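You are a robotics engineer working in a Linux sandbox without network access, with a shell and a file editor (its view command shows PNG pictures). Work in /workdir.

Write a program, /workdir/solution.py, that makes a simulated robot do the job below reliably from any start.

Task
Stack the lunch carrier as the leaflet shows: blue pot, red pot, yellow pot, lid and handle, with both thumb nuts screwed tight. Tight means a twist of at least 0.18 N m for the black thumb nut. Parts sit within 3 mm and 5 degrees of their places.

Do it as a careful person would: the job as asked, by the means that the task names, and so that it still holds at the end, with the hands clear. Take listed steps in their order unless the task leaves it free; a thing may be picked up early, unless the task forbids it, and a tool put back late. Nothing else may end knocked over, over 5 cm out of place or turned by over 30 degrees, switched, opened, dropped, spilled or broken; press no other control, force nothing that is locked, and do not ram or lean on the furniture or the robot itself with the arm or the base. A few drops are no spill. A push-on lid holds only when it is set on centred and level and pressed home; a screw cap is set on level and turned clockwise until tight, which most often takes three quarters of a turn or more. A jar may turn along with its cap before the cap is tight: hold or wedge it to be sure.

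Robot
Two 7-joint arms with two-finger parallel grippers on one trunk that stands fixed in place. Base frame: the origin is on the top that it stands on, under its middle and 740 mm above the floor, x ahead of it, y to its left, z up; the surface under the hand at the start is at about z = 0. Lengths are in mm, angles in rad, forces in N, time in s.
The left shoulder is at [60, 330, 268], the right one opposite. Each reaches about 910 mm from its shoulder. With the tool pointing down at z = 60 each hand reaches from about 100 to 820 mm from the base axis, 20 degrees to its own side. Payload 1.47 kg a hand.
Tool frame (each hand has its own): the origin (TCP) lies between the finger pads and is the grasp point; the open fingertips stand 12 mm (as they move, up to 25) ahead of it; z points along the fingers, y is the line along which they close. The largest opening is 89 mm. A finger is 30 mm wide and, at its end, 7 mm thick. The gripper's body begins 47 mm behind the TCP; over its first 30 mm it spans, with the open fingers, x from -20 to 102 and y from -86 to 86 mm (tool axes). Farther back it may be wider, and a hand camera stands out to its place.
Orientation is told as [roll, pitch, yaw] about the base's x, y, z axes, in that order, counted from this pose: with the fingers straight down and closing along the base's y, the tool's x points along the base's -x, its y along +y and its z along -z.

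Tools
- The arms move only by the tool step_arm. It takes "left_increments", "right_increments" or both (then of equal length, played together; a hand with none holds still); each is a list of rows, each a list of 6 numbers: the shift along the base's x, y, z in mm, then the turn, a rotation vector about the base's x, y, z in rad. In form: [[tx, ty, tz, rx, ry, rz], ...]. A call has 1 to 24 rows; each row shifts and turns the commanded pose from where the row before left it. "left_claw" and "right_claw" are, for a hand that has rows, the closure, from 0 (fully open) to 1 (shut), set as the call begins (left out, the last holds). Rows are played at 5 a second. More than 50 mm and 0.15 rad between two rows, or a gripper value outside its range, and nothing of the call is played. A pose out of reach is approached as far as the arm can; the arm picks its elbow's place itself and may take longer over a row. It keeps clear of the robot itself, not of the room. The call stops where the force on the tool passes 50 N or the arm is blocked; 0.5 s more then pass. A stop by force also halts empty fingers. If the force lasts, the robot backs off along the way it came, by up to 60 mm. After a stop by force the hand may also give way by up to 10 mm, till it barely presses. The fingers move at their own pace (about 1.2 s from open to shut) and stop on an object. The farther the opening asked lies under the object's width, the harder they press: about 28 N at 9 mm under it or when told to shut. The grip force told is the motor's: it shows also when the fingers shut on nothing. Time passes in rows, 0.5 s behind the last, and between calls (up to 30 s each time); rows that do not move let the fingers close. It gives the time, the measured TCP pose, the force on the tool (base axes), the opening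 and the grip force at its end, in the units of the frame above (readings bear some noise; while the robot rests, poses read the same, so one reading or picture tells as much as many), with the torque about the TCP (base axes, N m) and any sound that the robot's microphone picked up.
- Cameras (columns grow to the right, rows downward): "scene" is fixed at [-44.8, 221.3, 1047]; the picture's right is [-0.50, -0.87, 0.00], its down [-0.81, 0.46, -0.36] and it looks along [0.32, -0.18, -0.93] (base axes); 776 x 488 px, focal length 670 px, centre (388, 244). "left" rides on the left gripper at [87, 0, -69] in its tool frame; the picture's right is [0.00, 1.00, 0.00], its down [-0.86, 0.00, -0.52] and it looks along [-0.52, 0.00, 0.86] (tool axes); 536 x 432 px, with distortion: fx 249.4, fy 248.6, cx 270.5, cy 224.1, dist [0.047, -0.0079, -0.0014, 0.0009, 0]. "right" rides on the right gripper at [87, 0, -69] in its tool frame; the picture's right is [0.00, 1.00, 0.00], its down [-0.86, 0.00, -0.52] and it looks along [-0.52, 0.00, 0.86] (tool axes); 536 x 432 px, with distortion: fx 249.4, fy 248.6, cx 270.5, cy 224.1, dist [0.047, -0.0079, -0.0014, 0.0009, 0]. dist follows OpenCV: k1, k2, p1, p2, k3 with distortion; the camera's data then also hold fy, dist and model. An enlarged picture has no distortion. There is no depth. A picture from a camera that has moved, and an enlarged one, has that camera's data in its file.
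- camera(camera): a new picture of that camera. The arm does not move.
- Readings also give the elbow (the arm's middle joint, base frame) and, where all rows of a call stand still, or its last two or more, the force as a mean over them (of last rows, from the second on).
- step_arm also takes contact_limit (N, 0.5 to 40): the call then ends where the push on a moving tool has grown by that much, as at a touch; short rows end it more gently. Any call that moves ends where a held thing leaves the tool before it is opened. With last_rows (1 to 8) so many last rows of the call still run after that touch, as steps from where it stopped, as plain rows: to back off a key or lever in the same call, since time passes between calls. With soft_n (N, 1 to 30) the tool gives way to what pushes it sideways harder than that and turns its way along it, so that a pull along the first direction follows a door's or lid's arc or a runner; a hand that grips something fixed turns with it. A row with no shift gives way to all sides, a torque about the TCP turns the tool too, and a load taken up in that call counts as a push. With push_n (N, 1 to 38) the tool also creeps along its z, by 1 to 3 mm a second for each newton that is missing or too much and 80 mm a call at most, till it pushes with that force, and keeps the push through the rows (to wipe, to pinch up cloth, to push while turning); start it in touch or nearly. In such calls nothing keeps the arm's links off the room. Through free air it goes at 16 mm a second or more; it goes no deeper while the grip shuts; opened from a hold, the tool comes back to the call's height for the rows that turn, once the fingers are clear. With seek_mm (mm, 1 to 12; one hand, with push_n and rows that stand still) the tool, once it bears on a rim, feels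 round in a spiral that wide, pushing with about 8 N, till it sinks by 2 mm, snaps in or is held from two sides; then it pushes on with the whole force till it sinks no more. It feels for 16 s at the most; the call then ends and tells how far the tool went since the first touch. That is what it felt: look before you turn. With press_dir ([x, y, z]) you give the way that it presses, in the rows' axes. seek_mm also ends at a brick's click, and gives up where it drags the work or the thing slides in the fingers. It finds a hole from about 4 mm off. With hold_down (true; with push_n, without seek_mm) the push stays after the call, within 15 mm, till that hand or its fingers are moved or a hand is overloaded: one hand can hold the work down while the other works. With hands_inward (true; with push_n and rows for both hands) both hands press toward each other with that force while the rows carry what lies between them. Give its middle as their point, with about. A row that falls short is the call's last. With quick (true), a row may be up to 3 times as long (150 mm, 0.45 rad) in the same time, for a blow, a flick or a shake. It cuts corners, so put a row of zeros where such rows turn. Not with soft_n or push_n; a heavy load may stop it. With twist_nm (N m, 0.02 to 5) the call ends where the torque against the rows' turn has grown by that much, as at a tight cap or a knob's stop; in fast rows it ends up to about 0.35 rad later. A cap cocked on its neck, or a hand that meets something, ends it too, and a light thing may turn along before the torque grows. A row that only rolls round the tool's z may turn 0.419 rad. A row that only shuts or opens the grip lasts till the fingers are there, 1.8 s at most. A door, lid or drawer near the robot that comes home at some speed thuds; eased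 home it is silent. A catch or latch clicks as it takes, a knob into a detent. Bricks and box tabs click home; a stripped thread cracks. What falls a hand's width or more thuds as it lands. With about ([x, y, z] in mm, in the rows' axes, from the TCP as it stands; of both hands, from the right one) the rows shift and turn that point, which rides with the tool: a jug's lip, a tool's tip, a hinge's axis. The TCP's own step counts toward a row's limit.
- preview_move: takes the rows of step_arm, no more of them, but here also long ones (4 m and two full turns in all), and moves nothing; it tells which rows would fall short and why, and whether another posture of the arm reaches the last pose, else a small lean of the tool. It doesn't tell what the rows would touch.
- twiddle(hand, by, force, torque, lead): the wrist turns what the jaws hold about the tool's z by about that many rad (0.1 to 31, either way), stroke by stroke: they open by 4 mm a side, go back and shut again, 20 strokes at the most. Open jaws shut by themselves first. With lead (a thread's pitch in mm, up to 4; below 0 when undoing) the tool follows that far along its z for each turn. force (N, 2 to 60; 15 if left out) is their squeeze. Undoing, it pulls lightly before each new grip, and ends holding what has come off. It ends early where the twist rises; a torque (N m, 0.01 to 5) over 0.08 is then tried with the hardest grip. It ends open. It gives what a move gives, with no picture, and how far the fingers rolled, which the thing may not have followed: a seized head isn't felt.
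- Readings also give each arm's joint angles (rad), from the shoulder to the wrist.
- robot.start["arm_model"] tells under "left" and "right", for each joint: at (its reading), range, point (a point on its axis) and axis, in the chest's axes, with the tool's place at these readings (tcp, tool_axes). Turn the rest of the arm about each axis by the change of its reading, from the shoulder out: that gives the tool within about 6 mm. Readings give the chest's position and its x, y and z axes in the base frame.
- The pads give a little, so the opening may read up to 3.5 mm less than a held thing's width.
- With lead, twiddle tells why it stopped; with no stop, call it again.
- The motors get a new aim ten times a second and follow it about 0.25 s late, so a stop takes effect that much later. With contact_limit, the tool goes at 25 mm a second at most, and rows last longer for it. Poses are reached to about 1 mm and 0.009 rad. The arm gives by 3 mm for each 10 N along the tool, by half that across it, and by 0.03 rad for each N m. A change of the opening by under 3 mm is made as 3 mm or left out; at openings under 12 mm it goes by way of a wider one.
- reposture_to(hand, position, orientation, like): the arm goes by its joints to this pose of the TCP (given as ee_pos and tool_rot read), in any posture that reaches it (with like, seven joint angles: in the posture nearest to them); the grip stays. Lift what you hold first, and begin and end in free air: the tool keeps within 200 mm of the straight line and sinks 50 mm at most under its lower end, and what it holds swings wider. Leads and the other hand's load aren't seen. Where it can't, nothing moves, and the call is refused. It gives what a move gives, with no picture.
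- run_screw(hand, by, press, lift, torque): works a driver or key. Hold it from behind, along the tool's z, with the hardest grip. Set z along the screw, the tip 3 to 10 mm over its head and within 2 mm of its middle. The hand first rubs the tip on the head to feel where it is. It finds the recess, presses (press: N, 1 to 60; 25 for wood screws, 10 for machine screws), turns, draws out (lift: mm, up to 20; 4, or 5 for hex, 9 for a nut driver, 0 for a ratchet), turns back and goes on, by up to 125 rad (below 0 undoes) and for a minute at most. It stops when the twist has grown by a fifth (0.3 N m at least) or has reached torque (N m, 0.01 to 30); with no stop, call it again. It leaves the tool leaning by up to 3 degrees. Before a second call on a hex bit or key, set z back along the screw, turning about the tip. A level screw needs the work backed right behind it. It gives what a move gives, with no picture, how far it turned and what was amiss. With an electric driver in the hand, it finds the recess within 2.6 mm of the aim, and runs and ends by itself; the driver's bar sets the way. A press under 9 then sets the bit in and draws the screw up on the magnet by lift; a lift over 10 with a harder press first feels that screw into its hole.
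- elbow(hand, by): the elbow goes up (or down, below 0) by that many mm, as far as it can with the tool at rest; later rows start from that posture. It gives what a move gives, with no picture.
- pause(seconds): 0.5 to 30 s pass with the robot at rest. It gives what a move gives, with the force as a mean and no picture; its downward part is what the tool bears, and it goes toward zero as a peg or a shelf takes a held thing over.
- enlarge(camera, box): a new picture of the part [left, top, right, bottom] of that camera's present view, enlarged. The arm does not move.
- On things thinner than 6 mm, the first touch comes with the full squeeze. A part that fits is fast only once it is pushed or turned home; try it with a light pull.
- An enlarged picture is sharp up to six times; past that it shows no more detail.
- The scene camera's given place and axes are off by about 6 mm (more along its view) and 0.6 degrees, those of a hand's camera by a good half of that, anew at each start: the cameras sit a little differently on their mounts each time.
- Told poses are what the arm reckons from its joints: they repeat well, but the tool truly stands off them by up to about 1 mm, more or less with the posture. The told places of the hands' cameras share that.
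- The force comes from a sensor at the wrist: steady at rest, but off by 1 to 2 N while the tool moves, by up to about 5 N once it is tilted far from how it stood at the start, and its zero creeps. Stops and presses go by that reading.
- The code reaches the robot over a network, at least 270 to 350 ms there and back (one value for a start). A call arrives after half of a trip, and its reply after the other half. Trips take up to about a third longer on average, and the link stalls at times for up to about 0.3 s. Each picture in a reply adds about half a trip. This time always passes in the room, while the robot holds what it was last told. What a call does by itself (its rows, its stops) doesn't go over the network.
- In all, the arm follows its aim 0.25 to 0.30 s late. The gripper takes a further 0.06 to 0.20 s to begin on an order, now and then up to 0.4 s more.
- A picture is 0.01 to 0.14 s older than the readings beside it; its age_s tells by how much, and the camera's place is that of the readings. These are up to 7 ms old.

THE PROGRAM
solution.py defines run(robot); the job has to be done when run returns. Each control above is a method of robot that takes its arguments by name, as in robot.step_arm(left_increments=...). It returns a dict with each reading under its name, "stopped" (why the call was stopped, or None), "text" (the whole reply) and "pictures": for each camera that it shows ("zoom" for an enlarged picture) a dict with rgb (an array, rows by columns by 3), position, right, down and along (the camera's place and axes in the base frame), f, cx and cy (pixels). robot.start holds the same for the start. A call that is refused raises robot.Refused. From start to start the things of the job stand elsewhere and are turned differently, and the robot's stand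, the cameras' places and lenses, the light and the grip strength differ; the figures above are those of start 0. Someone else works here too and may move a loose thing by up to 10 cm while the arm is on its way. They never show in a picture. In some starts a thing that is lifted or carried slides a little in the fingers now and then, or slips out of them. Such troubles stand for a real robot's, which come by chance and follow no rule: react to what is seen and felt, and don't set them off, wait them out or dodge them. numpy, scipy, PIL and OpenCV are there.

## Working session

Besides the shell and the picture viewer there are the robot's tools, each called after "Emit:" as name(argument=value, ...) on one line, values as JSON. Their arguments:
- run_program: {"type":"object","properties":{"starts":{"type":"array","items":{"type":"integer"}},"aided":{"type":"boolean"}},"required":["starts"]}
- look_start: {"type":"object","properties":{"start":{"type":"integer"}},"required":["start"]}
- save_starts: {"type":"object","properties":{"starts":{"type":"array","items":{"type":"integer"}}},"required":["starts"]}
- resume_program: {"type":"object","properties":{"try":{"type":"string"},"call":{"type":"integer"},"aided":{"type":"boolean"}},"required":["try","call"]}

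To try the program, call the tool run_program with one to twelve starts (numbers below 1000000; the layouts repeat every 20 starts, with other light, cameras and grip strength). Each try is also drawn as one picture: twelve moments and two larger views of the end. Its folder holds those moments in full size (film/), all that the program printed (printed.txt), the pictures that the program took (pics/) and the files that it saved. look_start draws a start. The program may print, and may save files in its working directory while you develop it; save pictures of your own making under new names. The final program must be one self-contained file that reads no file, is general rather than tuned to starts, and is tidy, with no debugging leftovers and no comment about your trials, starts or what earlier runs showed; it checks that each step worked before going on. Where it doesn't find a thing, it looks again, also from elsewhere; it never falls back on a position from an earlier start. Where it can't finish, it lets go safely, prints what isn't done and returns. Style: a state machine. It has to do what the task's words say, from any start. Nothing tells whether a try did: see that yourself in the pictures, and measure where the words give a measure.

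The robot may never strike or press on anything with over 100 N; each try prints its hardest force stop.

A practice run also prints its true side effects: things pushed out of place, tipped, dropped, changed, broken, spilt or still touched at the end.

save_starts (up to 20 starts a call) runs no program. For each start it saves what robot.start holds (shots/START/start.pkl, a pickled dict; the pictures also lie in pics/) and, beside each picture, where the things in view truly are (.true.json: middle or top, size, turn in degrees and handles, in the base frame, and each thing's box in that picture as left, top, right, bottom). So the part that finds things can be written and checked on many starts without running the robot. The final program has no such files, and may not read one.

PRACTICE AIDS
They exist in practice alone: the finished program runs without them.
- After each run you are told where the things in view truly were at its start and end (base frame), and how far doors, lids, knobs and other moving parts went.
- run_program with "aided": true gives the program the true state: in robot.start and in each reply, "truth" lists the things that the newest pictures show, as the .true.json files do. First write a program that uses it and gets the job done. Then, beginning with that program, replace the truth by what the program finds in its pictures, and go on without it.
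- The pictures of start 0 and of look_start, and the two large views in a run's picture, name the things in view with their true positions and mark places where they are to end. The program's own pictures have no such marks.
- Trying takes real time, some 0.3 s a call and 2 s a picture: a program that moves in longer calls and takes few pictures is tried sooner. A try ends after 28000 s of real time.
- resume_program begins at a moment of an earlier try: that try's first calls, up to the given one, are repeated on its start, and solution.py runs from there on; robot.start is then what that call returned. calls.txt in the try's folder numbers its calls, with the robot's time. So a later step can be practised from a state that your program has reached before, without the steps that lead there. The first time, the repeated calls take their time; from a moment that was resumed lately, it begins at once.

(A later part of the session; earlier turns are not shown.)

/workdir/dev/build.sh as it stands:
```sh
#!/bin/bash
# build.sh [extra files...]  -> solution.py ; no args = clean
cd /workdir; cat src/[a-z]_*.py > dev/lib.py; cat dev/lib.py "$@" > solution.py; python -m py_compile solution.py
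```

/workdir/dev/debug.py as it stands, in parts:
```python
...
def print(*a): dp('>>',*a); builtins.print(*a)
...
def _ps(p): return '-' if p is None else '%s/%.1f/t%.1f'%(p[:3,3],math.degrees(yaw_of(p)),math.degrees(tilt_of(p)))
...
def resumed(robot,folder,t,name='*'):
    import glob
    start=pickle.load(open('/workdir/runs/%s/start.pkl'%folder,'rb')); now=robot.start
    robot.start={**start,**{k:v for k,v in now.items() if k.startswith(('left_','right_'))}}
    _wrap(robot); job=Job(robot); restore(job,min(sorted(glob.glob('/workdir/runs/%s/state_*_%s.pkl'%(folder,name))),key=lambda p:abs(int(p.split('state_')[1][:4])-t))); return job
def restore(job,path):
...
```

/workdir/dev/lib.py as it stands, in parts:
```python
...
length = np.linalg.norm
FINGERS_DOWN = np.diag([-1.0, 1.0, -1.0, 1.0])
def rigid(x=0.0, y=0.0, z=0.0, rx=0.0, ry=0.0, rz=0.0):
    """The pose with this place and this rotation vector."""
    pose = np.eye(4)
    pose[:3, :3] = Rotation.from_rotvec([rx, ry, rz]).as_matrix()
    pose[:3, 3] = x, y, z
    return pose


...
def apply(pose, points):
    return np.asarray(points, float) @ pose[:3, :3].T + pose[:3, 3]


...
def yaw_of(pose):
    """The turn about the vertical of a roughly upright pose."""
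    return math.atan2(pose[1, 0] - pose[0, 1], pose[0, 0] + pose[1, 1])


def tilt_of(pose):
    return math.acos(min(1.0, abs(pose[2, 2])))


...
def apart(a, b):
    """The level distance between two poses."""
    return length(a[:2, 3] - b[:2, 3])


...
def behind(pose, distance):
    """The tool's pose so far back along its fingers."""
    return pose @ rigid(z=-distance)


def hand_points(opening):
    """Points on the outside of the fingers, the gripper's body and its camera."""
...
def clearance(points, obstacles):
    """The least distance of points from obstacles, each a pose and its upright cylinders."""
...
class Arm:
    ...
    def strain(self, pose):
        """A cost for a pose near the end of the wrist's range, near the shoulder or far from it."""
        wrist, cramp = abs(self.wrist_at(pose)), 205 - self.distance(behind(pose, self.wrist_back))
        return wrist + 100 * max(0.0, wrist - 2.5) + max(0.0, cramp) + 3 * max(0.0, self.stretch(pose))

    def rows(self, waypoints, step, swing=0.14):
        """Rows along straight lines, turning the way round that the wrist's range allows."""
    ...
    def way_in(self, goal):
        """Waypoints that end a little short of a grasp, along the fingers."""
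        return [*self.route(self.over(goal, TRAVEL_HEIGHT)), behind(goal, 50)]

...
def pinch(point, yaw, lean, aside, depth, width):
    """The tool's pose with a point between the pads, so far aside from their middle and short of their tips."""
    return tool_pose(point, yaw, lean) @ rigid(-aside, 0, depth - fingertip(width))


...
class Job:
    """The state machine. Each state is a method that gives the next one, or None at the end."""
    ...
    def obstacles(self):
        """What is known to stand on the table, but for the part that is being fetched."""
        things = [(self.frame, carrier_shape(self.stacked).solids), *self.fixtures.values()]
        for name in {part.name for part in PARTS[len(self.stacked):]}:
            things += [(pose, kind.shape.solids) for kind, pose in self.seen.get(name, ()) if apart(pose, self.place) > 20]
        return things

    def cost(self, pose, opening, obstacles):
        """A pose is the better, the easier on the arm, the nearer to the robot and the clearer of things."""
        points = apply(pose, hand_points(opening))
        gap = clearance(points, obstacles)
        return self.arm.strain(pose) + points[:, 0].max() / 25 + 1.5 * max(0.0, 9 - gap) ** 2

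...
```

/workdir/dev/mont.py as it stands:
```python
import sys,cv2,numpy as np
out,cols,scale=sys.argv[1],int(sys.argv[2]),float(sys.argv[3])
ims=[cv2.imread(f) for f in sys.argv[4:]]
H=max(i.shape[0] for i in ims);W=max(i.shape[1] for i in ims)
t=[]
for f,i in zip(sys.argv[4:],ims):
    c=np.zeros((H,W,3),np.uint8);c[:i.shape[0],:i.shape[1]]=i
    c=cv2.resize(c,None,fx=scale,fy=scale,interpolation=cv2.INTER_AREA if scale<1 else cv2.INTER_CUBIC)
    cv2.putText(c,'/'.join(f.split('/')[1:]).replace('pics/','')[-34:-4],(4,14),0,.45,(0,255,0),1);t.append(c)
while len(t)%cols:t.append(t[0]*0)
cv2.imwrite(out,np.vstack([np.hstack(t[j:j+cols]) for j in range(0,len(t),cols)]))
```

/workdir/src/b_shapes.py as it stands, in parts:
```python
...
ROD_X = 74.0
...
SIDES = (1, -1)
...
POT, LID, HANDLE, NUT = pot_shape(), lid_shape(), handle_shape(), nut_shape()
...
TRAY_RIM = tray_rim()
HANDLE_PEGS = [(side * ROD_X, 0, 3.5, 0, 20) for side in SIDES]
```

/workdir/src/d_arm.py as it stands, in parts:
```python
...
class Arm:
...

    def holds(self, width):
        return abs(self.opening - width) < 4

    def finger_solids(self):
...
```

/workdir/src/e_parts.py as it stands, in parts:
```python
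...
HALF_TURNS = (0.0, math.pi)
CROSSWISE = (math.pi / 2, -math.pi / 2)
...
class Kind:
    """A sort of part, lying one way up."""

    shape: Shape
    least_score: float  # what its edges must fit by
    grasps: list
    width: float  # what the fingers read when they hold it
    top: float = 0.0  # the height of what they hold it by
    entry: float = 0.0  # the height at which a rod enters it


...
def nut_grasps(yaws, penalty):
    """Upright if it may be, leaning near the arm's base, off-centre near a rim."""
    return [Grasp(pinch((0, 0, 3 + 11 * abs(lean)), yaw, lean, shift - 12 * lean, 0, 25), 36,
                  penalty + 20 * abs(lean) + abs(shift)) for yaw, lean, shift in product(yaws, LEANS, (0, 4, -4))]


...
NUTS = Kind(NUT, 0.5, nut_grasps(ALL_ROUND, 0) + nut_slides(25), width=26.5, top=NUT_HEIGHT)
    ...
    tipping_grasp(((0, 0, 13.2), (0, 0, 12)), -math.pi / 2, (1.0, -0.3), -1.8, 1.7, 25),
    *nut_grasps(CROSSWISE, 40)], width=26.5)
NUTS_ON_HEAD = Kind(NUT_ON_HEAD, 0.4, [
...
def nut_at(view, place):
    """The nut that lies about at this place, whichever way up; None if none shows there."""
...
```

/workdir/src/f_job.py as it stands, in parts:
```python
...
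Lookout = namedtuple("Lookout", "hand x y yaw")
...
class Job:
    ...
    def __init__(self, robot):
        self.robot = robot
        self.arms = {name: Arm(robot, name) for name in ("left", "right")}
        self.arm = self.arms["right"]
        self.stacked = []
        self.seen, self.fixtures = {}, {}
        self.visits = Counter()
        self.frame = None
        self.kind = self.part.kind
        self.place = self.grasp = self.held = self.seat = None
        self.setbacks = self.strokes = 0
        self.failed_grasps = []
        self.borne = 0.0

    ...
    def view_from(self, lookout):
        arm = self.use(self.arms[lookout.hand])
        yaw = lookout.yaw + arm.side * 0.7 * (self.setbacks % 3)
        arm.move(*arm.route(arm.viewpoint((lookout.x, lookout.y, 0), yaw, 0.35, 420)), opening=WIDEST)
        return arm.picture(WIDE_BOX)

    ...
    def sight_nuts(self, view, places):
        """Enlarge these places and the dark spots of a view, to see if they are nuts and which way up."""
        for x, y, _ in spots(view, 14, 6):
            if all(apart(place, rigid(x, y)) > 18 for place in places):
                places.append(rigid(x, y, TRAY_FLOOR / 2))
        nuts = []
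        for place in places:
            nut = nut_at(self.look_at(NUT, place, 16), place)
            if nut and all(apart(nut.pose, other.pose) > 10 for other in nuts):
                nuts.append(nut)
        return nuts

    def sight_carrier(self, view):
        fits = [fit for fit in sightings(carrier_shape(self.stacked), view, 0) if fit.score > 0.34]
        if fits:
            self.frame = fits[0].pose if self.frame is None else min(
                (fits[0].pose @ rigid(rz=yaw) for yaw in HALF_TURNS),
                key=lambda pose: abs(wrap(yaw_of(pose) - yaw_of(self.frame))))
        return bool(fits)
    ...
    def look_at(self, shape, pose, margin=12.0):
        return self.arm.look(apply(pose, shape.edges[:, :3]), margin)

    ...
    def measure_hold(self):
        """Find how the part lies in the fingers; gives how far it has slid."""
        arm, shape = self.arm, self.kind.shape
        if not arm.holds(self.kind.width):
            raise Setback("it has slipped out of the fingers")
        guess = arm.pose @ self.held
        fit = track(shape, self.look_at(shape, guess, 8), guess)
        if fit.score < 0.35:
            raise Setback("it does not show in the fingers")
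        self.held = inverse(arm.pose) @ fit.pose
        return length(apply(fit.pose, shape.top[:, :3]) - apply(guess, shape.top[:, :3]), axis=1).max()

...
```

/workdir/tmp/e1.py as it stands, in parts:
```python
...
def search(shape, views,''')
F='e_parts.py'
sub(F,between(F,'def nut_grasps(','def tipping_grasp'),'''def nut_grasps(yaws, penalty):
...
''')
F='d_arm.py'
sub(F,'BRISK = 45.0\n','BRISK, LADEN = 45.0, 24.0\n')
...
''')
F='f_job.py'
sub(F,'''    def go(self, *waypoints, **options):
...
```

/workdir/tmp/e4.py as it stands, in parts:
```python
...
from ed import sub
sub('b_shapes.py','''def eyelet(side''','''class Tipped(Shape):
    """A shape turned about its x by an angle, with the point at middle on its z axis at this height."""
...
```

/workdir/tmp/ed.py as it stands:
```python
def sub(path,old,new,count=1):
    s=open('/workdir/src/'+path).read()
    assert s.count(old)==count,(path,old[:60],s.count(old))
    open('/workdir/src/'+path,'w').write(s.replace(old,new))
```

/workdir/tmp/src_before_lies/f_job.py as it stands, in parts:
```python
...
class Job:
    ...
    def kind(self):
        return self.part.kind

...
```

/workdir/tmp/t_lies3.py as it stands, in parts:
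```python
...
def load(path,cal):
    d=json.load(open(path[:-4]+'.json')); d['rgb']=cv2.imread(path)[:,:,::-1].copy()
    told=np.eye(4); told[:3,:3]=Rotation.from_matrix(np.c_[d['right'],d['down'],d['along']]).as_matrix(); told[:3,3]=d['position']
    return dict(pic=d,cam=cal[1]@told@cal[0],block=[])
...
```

```bash
cd /workdir && awk '$1>594 && $1<645' runs/031_start24/log.txt | cut -c1-230; python dev/mont.py tmp/m.png 4 0.55 runs/031_start24/m242_nutat.jpg runs/031_start24/m506_nutat.jpg runs/031_start24/m698_nutat.jpg runs/031_start24/m866_nutat.jpg $(grep 'nut_at.*NUTS_ON_SIDE' runs/031_start25/dbg.txt | awk '{printf "runs/031_start25/m%03d_nutat.jpg\n", substr($1,2)}' | sed -n '1p;4p;6p;8p')
```

```text
615.2 step_arm r n15 {'right_claw': 1.0} | [192.4, -150.7, 258.3] [-0.002, -0.299, -1.489] F[0.7, -0.9, 1.0] T[0.19, 0.11, -0.02] op0.0 q3 0.72 q7 -1.16 
623.1 step_arm r n4 {'contact_limit': 8, 'right_claw': 1.0} | [195.0, -199.5, 92.2] [-0.001, -0.297, -1.487] F[0.6, -0.5, 0.8] T[0.14, 0.1, -0.02] op0.0 q3 0.96 q7 -1.17 
628.9 step_arm r n1 {'contact_limit': 8} | [201.5, -216.4, 54.4] [-0.003, -0.297, -1.487] F[0.3, -0.8, 1.2] T[0.19, 0.05, 0.0] op0.0 q3 0.61 q7 -0.88 
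632.3 step_arm r n12 {'contact_limit': 3} | [201.7, -215.6, 36.3] [0.002, -0.304, -1.489] F[0.5, -0.8, 1.0] T[0.18, 0.09, -0.01] op0.0 q3 0.66 q7 -0.83 
636.1 step_arm r n14 {'push_n': 4, 'press_dir': [0, 0, -1]} | [156.8, -183.5, 29.2] [0.002, -0.304, -1.487] F[0.3, -1.2, 0.9] T[0.23, 0.06, 0.0] op0.0 q3 0.76 q7 -0.67 
637.6 step_arm r n3 {} | [156.4, -183.3, 49.7] [0.002, -0.302, -1.489] F[0.3, -0.9, 1.0] T[0.19, 0.05, -0.01] op0.0 q3 0.70 q7 -0.70 
639.5 step_arm r n5 {} | [151.4, -124.1, 249.3] [0.002, -0.302, -1.489] F[0.0, -0.5, 0.7] T[0.12, 0.01, 0.0] op0.0 q3 0.54 q7 -0.72 
642.6 step_arm r n11 {'right_claw': 0.0} | [214.7, -190.5, 323.8] [-0.003, 0.349, -0.698] F[0.6, -0.3, 1.1] T[0.03, 0.05, 0.01] op88.3 q3 -0.30 q7 -1.77 
```

View /workdir/tmp/m.png

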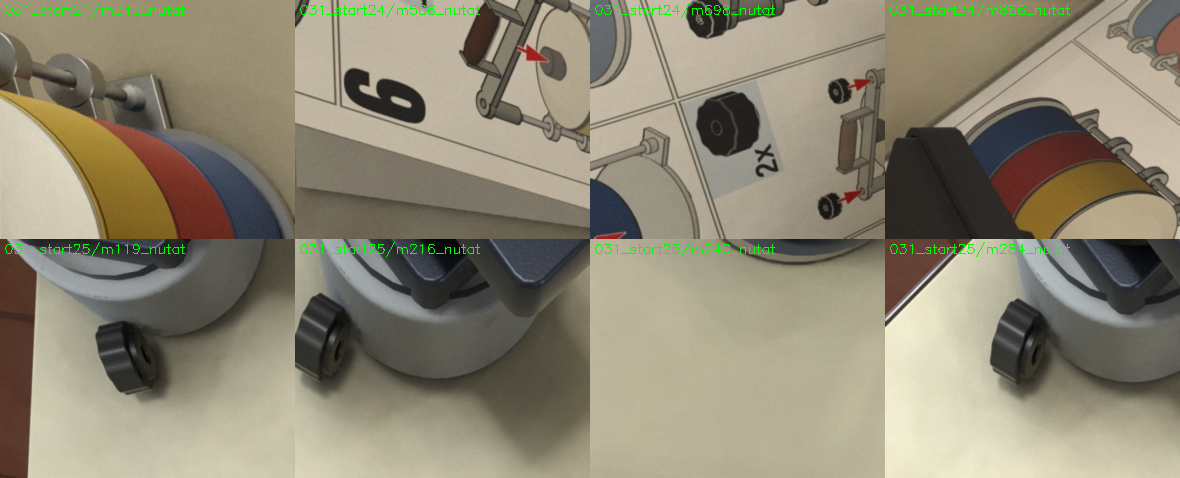

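```bash
cd /workdir && awk -F'[ ,:]+' '{print}' runs/031_start24/calls.txt | grep -n ' 59[0-9]\.\| 60[0-9]\.\| 61[0-5]\.' | cut -c1-150 | head -50; cat dev/x_resume.py; grep -n ' 95[0-9]\.' runs/031_start25/calls.txt | cut -c1-150 | head
```

```text
254:254 593.6 s step_arm
255:255 593.9 s enlarge
256:256 594.9 s enlarge
257:257 597.3 s enlarge
258:258 599.8 s enlarge
259:259 602.3 s enlarge
260:260 604.8 s enlarge
261:261 607.2 s enlarge
262:262 610.1 s preview_move
263:263 615.2 s step_arm

def run(robot):
    job=resumed(robot,'023_start41',723); job.seat=None; job.held=None; job.run()
421:421 955.8 s step_arm
422:422 956.2 s enlarge
423:423 957.2 s enlarge
424:424 959.9 s enlarge
```

```bash
cd /workdir && cat > tmp/t_cost.py <<'E'
import sys,pickle,os
os.chdir('/workdir/tmp')
src=open('/workdir/dev/lib.py').read()+open('/workdir/dev/debug.py').read()
exec(src)
class R: pass
r=R(); r.start=pickle.load(open('/workdir/runs/%s/start.pkl'%sys.argv[1],'rb'))
job=Job(r); restore(job,'/workdir/runs/%s/%s'%(sys.argv[1],sys.argv[2]))
print(job.place[:3,3],{k:_ps(v[0]) for k,v in job.fixtures.items()},{k:[_ps(p) for _,p in v] for k,v in job.seen.items()})
ob=job.obstacles(); rows=[]
for g in job.kind.grasps:
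    goal=job.place@g.pose; pts=apply(goal,hand_points(g.opening))
    rows.append((g.penalty+job.cost(goal,g.opening,ob),g.penalty,job.arm.strain(goal),clearance(pts,ob),g.opening,yaw_of(goal@FINGERS_DOWN),tilt_of(goal)))
rows.sort()
np.set_printoptions(precision=2)
print(np.array(rows[:5])); print(np.array([x for x in rows if x[4]][:5]))
E
ls runs/031_start24 | grep 'state_059'; python tmp/t_cost.py 031_start24 $(ls runs/031_start24 | grep 'state_059.*approach')
```

```text
state_0593_approach.pkl
[ 196.5 -210.3    1.9] {'pegs': '[ 387.3 -230.8    5. ]/3.0/t0.1', 'tray': '[ 360.1 -134.2    0. ]/3.1/t0.0'} {'red pot': ['[ 433.7 -100.     6. ]/93.0/t0.0'], 'lid': ['[281.9 -80.4   6.7]/-0.0/t0.0'], 'yellow pot': ['[281.  423.5   5.8]/85.0/t0.0'], 'blue pot': ['[431.7 413.2   0.2]/84.7/t0.0'], 'handle': ['[ 382.8 -211.8    4.1]/5.5/t0.0'], 'nut': ['[ 196.5 -210.3    1.9]/10.8/t0.0', '[ 284.6 -198.6    7. ]/25.2/t0.0']}
[[42.02 31.    0.95  9.47  0.   -1.49  0.3 ]
 [42.96 31.    0.74 10.06  0.   -1.7   0.3 ]
 [43.78 31.    2.19  9.47  0.    1.65  0.3 ]
 [43.84 31.    2.41 10.06  0.    1.44  0.3 ]
 [44.09 14.    2.2   6.12 36.   -0.23  0.5 ]]
[[44.09 14.    2.2   6.12 36.   -0.23  0.5 ]
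 [44.46 14.    2.41  6.12 36.   -0.02  0.5 ]
 [44.87 14.    0.73  6.12 36.    3.12  0.5 ]
 [45.13 14.    0.52  6.1  36.   -2.95  0.5 ]
 [47.63 10.    2.4   5.2  36.   -0.02  0.3 ]]
```

```bash
cd /workdir && cat > dev/x_post.py <<'E'

def run(robot):
    job=resumed(robot,'031_start25',956); arm=job.arms['right']
    import re
    for bearing in (-1.57,-0.8):
      for lean in (0,-0.3,-0.5,0.5,0.9,1.2):
        out=[]
        for r in (63,75,90,110):
            p=(r*math.cos(bearing),r*math.sin(bearing),6)
            for yaw in ((bearing,bearing+math.pi)):
                g=pinch(p,yaw,lean,0,0,25)
                if length(behind(g,100)[:2,3])<length(g[:2,3])-1 or (lean==0 and length(apply(g,[80,0,0])[:2])<r): continue
                rows=arm.rows([*arm.way_in(g),g],150,0.5)
                t=robot.preview_move(right_increments=rows)['text']
                out.append('%d:%s'%(r,'ok' if 'every row' in t else 'X'))
                if r==63 and bearing<-1: builtins.print('   ',len(rows),t[:230].replace('\n',' '))
        builtins.print(bearing,lean,out)
E
dev/build.sh dev/debug.py dev/x_post.py
```

```text
(no output)
```

Emit:
resume_program(try="031_start25", call=421, aided=true)

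```text
start 25: the program ran to its end; ended at 975 s after 50 calls; force stops 0; side effects: vianda lid was dropped, not set down; vianda handle was dropped, not set down; picture: runs/032_start25/film.png
truly, at the start (base frame, mm): lunch carrier frame middle [414.0, 177.0, 88.0], turned 0.0 degrees; blue lunch pot middle [419.0, 404.0, 27.0], turned -88.0 degrees; red lunch pot middle [431.0, -89.0, 27.0], turned -86.0 degrees; yellow lunch pot middle [274.0, 456.0, 27.0], turned 99.0 degrees; white lunch pot lid middle [281.0, -71.0, 21.0], turned -86.0 degrees; carrying handle middle [387.0, -220.0, 41.0], turned 4.0 degrees; black thumb nut middle [82.0, -115.0, 8.0], turned 163.0 degrees; black thumb nut middle [249.0, -242.0, 13.0], turned -82.0 degrees; brown parts tray middle [360.0, -124.0, 9.0], turned -86.0 degrees; lunch carrier leaflet middle [634.0, 140.0, 133.0], turned -90.0 degrees; brown parts tray middle [346.0, 401.0, 7.0], turned -88.0 degrees
truly, at the end (base frame, mm): lunch carrier frame middle [416.0, 178.0, 88.0], turned -2.0 degrees; blue lunch pot middle [417.0, 179.0, 28.0], turned 179.0 degrees; red lunch pot middle [416.0, 178.0, 68.0], turned -1.0 degrees; yellow lunch pot middle [417.0, 178.0, 108.0], turned -2.0 degrees; white lunch pot lid middle [416.0, 179.0, 140.0], turned -72.0 degrees; carrying handle middle [416.0, 179.0, 162.0], turned 179.0 degrees; black thumb nut middle [0.0, -63.0, 13.0], turned 111.0 degrees; black thumb nut middle [490.0, 176.0, 169.0], turned -3.0 degrees; brown parts tray middle [346.0, 401.0, 7.0], turned -88.0 degrees; brown parts tray middle [360.0, -124.0, 9.0], turned -86.0 degrees
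    9 right hand would fall short: row 8, 9 (row 8: the arm would meet the robot's body; short by 69.0 mm and 0.0 rad; no clear posture reaches the last pose from here; it does with the tool turned by [0.192, 0.192, 0.0] rad about the b
-1.57 0 ['63:X', '75:X', '90:ok', '110:ok']
    9 every row is in reach
-1.57 -0.3 ['63:ok', '75:ok', '90:X', '110:X']
    9 right hand would fall short: row 7, 8, 9 (row 7: the arm would meet the robot's body; short by 126.0 mm and 0.0 rad; another posture of the arm reaches the last pose)
-1.57 -0.5 ['63:X', '75:X', '90:X', '110:X']
    9 right hand would fall short: row 7, 8, 9 (row 7: joint 2, 4 at its end (1 is at the shoulder); short by 6.0 mm and 0.0 rad; another posture of the arm reaches the last pose)
-1.57 0.5 ['63:X', '75:X', '90:X', '110:X']
    9 right hand would fall short: row 5, 6, 7, 8, 9 (row 5: the arm would meet the robot's body; short by 19.0 mm and 0.14 rad; no clear posture reaches the last pose from here; it does with the tool turned by [0.0, -0.157, -0.209] rad
-1.57 0.9 ['63:X', '75:X', '90:X', '110:X']
    9 right hand would fall short: row 5, 6, 7, 8, 9 (row 5: the arm would meet the robot's body; short by 52.0 mm and 0.419 rad; no clear posture reaches the last pose from here; it does with the tool turned by [-0.192, -0.07, -0.175] 
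    9 right hand would fall short: row 5, 6, 7, 8, 9 (row 5: the arm would meet the robot's body; short by 33.0 mm and 0.209 rad; no clear posture reaches the last pose from here)
-1.57 1.2 ['63:X', '63:X', '75:X', '90:X', '110:X']
-0.8 0 ['63:X', '75:ok', '90:ok', '110:ok']
-0.8 -0.3 ['63:ok', '75:ok', '90:ok', '110:ok']
-0.8 -0.5 ['63:ok', '75:X', '90:X', '110:ok']
-0.8 0.5 ['63:ok', '75:ok', '90:ok', '110:ok']
-0.8 0.9 ['63:ok', '75:ok', '90:ok', '110:ok']
-0.8 1.2 ['63:ok', '63:X', '75:ok', '90:ok', '110:ok']
```

```bash
cd /workdir && cp -r src tmp/src_before_033 && cat > tmp/e2.py <<'E'
import sys; sys.path.insert(0,'/workdir/tmp')
from ed import sub
sub('d_arm.py','''    def holds(self, width):
        return abs(self.opening - width) < 4
''','''    def holds(self, kind):
        return kind.width - kind.leeway - 4 < self.opening < kind.width + 4
''')
s=open('/workdir/src/f_job.py').read().replace('holds(self.kind.width)','holds(self.kind)'); open('/workdir/src/f_job.py','w').write(s)
sub('e_parts.py','''    top: float = 0.0  # the height of what they hold it by
''','''    leeway: float = 0.0  # how much less they read if they take it the narrow way
    top: float = 0.0  # the height of what they hold it by
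''')
sub('e_parts.py','''    *nut_grasps(CROSSWISE, 40)], width=26.5)''','''    *nut_grasps(CROSSWISE, 40), *nut_grasps(HALF_TURNS, 45)], width=26.5, leeway=11.5)''')
sub('b_shapes.py','''HANDLE_PEGS = [(side * ROD_X, 0, 3.5, 0, 20) for side in SIDES]
''','''HANDLE_PEGS = [(side * ROD_X, 0, 3.5, 0, 20) for side in SIDES]
TRUNK = [(0, 0, 50, 0, 400)]
''')
sub('f_job.py','''        self.seen, self.fixtures = {}, {}
''','''        self.seen, self.fixtures = {}, {"trunk": (rigid(), TRUNK)}
''')
sub('f_job.py','''                nuts.append(nut)
        return nuts
''','''                nuts.append(nut)
        return [nut for nut in nuts if nut.kind is NUTS or self.shows_again(nut.pose)]

    def shows_again(self, place):
        """Whether a nut shows at the same place from another side, as a print on the leaflet would not."""
        self.view_from(Lookout(self.arm.name, *place[:2, 3], 0.0))
        nut = nut_at(self.look_at(NUT, place, 16), place)
        return nut is not None and apart(nut.pose, place) < 7
''')
E
python tmp/e2.py && cat > dev/x_resume.py <<'E'

def run(robot):
    name,t=open('/workdir/tmp/resume.txt').read().split()
    job=resumed(robot,name,int(t)); job.fixtures['trunk']=(rigid(),TRUNK); job.seat=None; job.held=None; job.run()
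E
echo "031_start25 956" > tmp/resume.txt; dev/build.sh dev/debug.py dev/x_resume.py; grep -n ' 99[0-9]\.\| 100[0-3]\.' runs/031_start24/calls.txt | head -8
```

```text
427:427 991.0 s step_arm
428:428 992.3 s step_arm
429:429 993.7 s step_arm
430:430 995.2 s step_arm
431:431 996.8 s step_arm
432:432 997.9 s step_arm
433:433 1000.2 s step_arm
434:434 1000.6 s enlarge
```

Emit:
resume_program(try="031_start25", call=421, aided=true)

```text
start 25: the program ran to its end; ended at 1742 s after 525 calls; force stops 0; side effects: vianda lid was dropped, not set down; vianda handle was dropped, not set down; picture: runs/033_start25/film.png
truly, at the start (base frame, mm): lunch carrier frame middle [414.0, 177.0, 88.0], turned 0.0 degrees; blue lunch pot middle [419.0, 404.0, 27.0], turned -88.0 degrees; red lunch pot middle [431.0, -89.0, 27.0], turned -86.0 degrees; yellow lunch pot middle [274.0, 456.0, 27.0], turned 99.0 degrees; white lunch pot lid middle [281.0, -71.0, 21.0], turned -86.0 degrees; carrying handle middle [387.0, -220.0, 41.0], turned 4.0 degrees; black thumb nut middle [82.0, -115.0, 8.0], turned 163.0 degrees; black thumb nut middle [249.0, -242.0, 13.0], turned -82.0 degrees; brown parts tray middle [360.0, -124.0, 9.0], turned -86.0 degrees; lunch carrier leaflet middle [634.0, 140.0, 133.0], turned -90.0 degrees; brown parts tray middle [346.0, 401.0, 7.0], turned -88.0 degrees
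truly, at the end (base frame, mm): lunch carrier frame middle [416.0, 178.0, 88.0], turned -2.0 degrees; blue lunch pot middle [417.0, 179.0, 28.0], turned 179.0 degrees; red lunch pot middle [416.0, 178.0, 68.0], turned -1.0 degrees; yellow lunch pot middle [417.0, 178.0, 108.0], turned -2.0 degrees; white lunch pot lid middle [416.0, 179.0, 140.0], turned -72.0 degrees; carrying handle middle [416.0, 179.0, 162.0], turned 179.0 degrees; black thumb nut middle [0.0, -63.0, 13.0], turned 111.0 degrees; black thumb nut middle [490.0, 176.0, 169.0], turned -3.0 degrees; brown parts tray middle [346.0, 401.0, 7.0], turned -88.0 degrees; brown parts tray middle [360.0, -124.0, 9.0], turned -86.0 degrees
nut: the fingers met something
nut: the fingers met something
nut: it is not to be seen
nut: the fingers met something
nut: it is out of reach
nut: it is out of reach
nut: the fingers met something
nut: the fingers met something
nut: it is out of reach
nut: the fingers met something
nut: the fingers met something
nut: it is out of reach
Not done: nut, nut
```

```bash
cd /workdir && grep -v ' nut_at.*None' runs/033_start25/dbg.txt | cut -c1-190 | head -40; grep 'contact_limit.: 3' runs/033_start25/log.txt | cut -c1-200; ls runs/033_start25/*nutat* | head -30 | tr '\n' ' '
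```

```text
0s search nut NUTS_ON_SIDE
   m4 nut_at [ -1.1 -54. ] NUTS_ON_SIDE [ -2.1 -65.2   3.9]/-68.5/t0.0 0.55
   m28 nut_at [ -2.1 -65.2] NUTS_ON_SIDE [ -2.5 -64.1  -4.4]/-68.7/t0.0 0.60
976s approach nut NUTS_ON_SIDE
   grasp right open 36 lean -0.30 yaw 1.95 
   m32 nut_at [ -2.1 -65.2] NUTS_ON_SIDE [ -3.  -65.6   1.6]/-66.9/t0.0 0.62
   true frame [416,178,88]/-2/t0 part [0,-63,13]/111/t90 [490,176,169]/-3/t0
993s pick nut NUTS_ON_SIDE
   extra {'right hand out of reach, approached as far as the arm can': "row 1 (row 1: the arm would meet the robot's body; short by 3.0 mm and 0.0 rad)"}
>> nut: the fingers met something
999s recover nut NUTS_ON_SIDE
1004s search nut 
   m36 nut_at [ -2.2 -53.9] NUTS_ON_SIDE [ -1.6 -64.9   5.1]/-69.0/t0.0 0.51
   m60 nut_at [ -1.6 -64.9] NUTS_ON_SIDE [ -3.1 -63.6   2.8]/-69.0/t0.0 0.68
1026s approach nut NUTS_ON_SIDE
   grasp right open 36 lean -0.30 yaw 1.94 
   m64 nut_at [ -1.6 -64.9] NUTS_ON_SIDE [ -3.3 -65.9   1.8]/-66.2/t0.0 0.62
   true frame [416,178,88]/-2/t0 part [0,-63,13]/111/t90 [490,176,169]/-3/t0
1044s pick nut NUTS_ON_SIDE
>> nut: the fingers met something
1052s recover nut NUTS_ON_SIDE
1057s search nut 
   m68 nut_at [  0.1 -59.7] NUTS_ON_SIDE [ -1.5 -64.2   4.4]/-68.3/t0.0 0.53
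   m120 nut_at [679.9 218.6] NUTS_ON_SIDE [679.6 208.1   3.6]/-174.8/t0.0 0.48
>> nut: it is not to be seen
1224s recover nut 
   extra {'left hand out of reach, approached as far as the arm can': 'row 1'}
1244s search nut 
   m268 nut_at [ -2.1 -54.8] NUTS_ON_SIDE [ -1.6 -65.5   5.2]/-68.9/t0.0 0.51
   m292 nut_at [ -1.6 -65.5] NUTS_ON_SIDE [ -2.5 -63.9  -4.6]/-68.8/t0.0 0.60
1269s approach nut NUTS_ON_SIDE
   grasp right open 36 lean -0.30 yaw 1.94 
   m296 nut_at [ -1.6 -65.5] NUTS_ON_SIDE [ -2.7 -64.5   1. ]/-69.2/t0.0 0.63
   true frame [416,178,88]/-2/t0 part [0,-63,13]/111/t90 [490,176,169]/-3/t0
1286s pick nut NUTS_ON_SIDE
>> nut: the fingers met something
1294s recover nut NUTS_ON_SIDE
1298s search nut 
   m300 nut_at [  2.3 -58.6] NUTS_ON_SIDE [ -2.1 -64.7   4.2]/-68.6/t0.0 0.52
   m324 nut_at [ -2.1 -64.7] NUTS_ON_SIDE [ -3.  -63.8   1.9]/-68.7/t0.0 0.66
998.7 step_arm r n10 {'contact_limit': 3} | [3.9, -80.8, 59.9] [-0.002, -0.304, 1.968] F[-0.4, 0.0, -0.3] T[0.02, -0.07, -0.02] op35.7 q3 -1.29 q7 -2.54 
1052.3 step_arm r n10 {'contact_limit': 3} | [3.4, -81.2, 56.9] [-0.002, -0.298, 1.981] F[-0.4, 0.0, -0.4] T[0.02, -0.06, -0.01] op36.3 q3 -1.37 q7 -2.53 
1293.5 step_arm r n10 {'contact_limit': 3} | [2.9, -79.5, 57.3] [0.002, -0.297, 1.934] F[-0.7, -0.3, -0.4] T[0.08, -0.12, -0.05] op35.7 q3 -1.33 q7 -2.47 
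1454.3 step_arm r n10 {'contact_limit': 3} | [2.6, -80.0, 56.7] [-0.002, -0.302, 1.925] F[-0.7, 0.1, -0.4] T[0.04, -0.11, -0.05] op36.0 q3 -1.30 q7 -2.45 
1505.7 step_arm r n11 {'contact_limit': 3} | [3.3, -81.2, 60.3] [-0.003, -0.299, 1.972] F[-0.6, -0.2, -0.6] T[0.08, -0.1, -0.03] op36.0 q3 -1.39 q7 -2.52 
1617.0 step_arm r n10 {'contact_limit': 3} | [1.6, -80.1, 57.5] [-0.003, -0.304, 1.937] F[-0.7, 0.0, -0.3] T[0.05, -0.11, -0.03] op36.3 q3 -1.30 q7 -2.46 
1675.4 step_arm r n11 {'contact_limit': 3} | [3.6, -80.9, 60.3] [0.0, -0.297, 1.977] F[-0.8, 0.1, -0.2] T[0.02, -0.12, -0.03] op36.0 q3 -1.44 q7 -2.54 
runs/033_start25/m004_nutat.jpg runs/033_start25/m008_nutat.jpg runs/033_start25/m012_nutat.jpg runs/033_start25/m016_nutat.jpg runs/033_start25/m020_nutat.jpg runs/033_start25/m024_nutat.jpg runs/033_start25/m028_nutat.jpg runs/033_start25/m032_nutat.jpg runs/033_start25/m036_nutat.jpg runs/033_start25/m040_nutat.jpg runs/033_start25/m044_nutat.jpg runs/033_start25/m048_nutat.jpg runs/033_start25/m052_nutat.jpg runs/033_start25/m056_nutat.jpg runs/033_start25/m060_nutat.jpg runs/033_start25/m064_nutat.jpg runs/033_start25/m068_nutat.jpg runs/033_start25/m072_nutat.jpg runs/033_start25/m076_nutat.jpg runs/033_start25/m080_nutat.jpg runs/033_start25/m084_nutat.jpg runs/033_start25/m088_nutat.jpg runs/033_start25/m092_nutat.jpg runs/033_start25/m096_nutat.jpg runs/033_start25/m100_nutat.jpg runs/033_start25/m104_nutat.jpg runs/033_start25/m108_nutat.jpg runs/033_start25/m112_nutat.jpg runs/033_start25/m116_nutat.jpg runs/033_start25/m120_nutat.jpg 
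```

```bash
cd /workdir && dev/build.sh dev/debug.py
```

```text
(no output)
```

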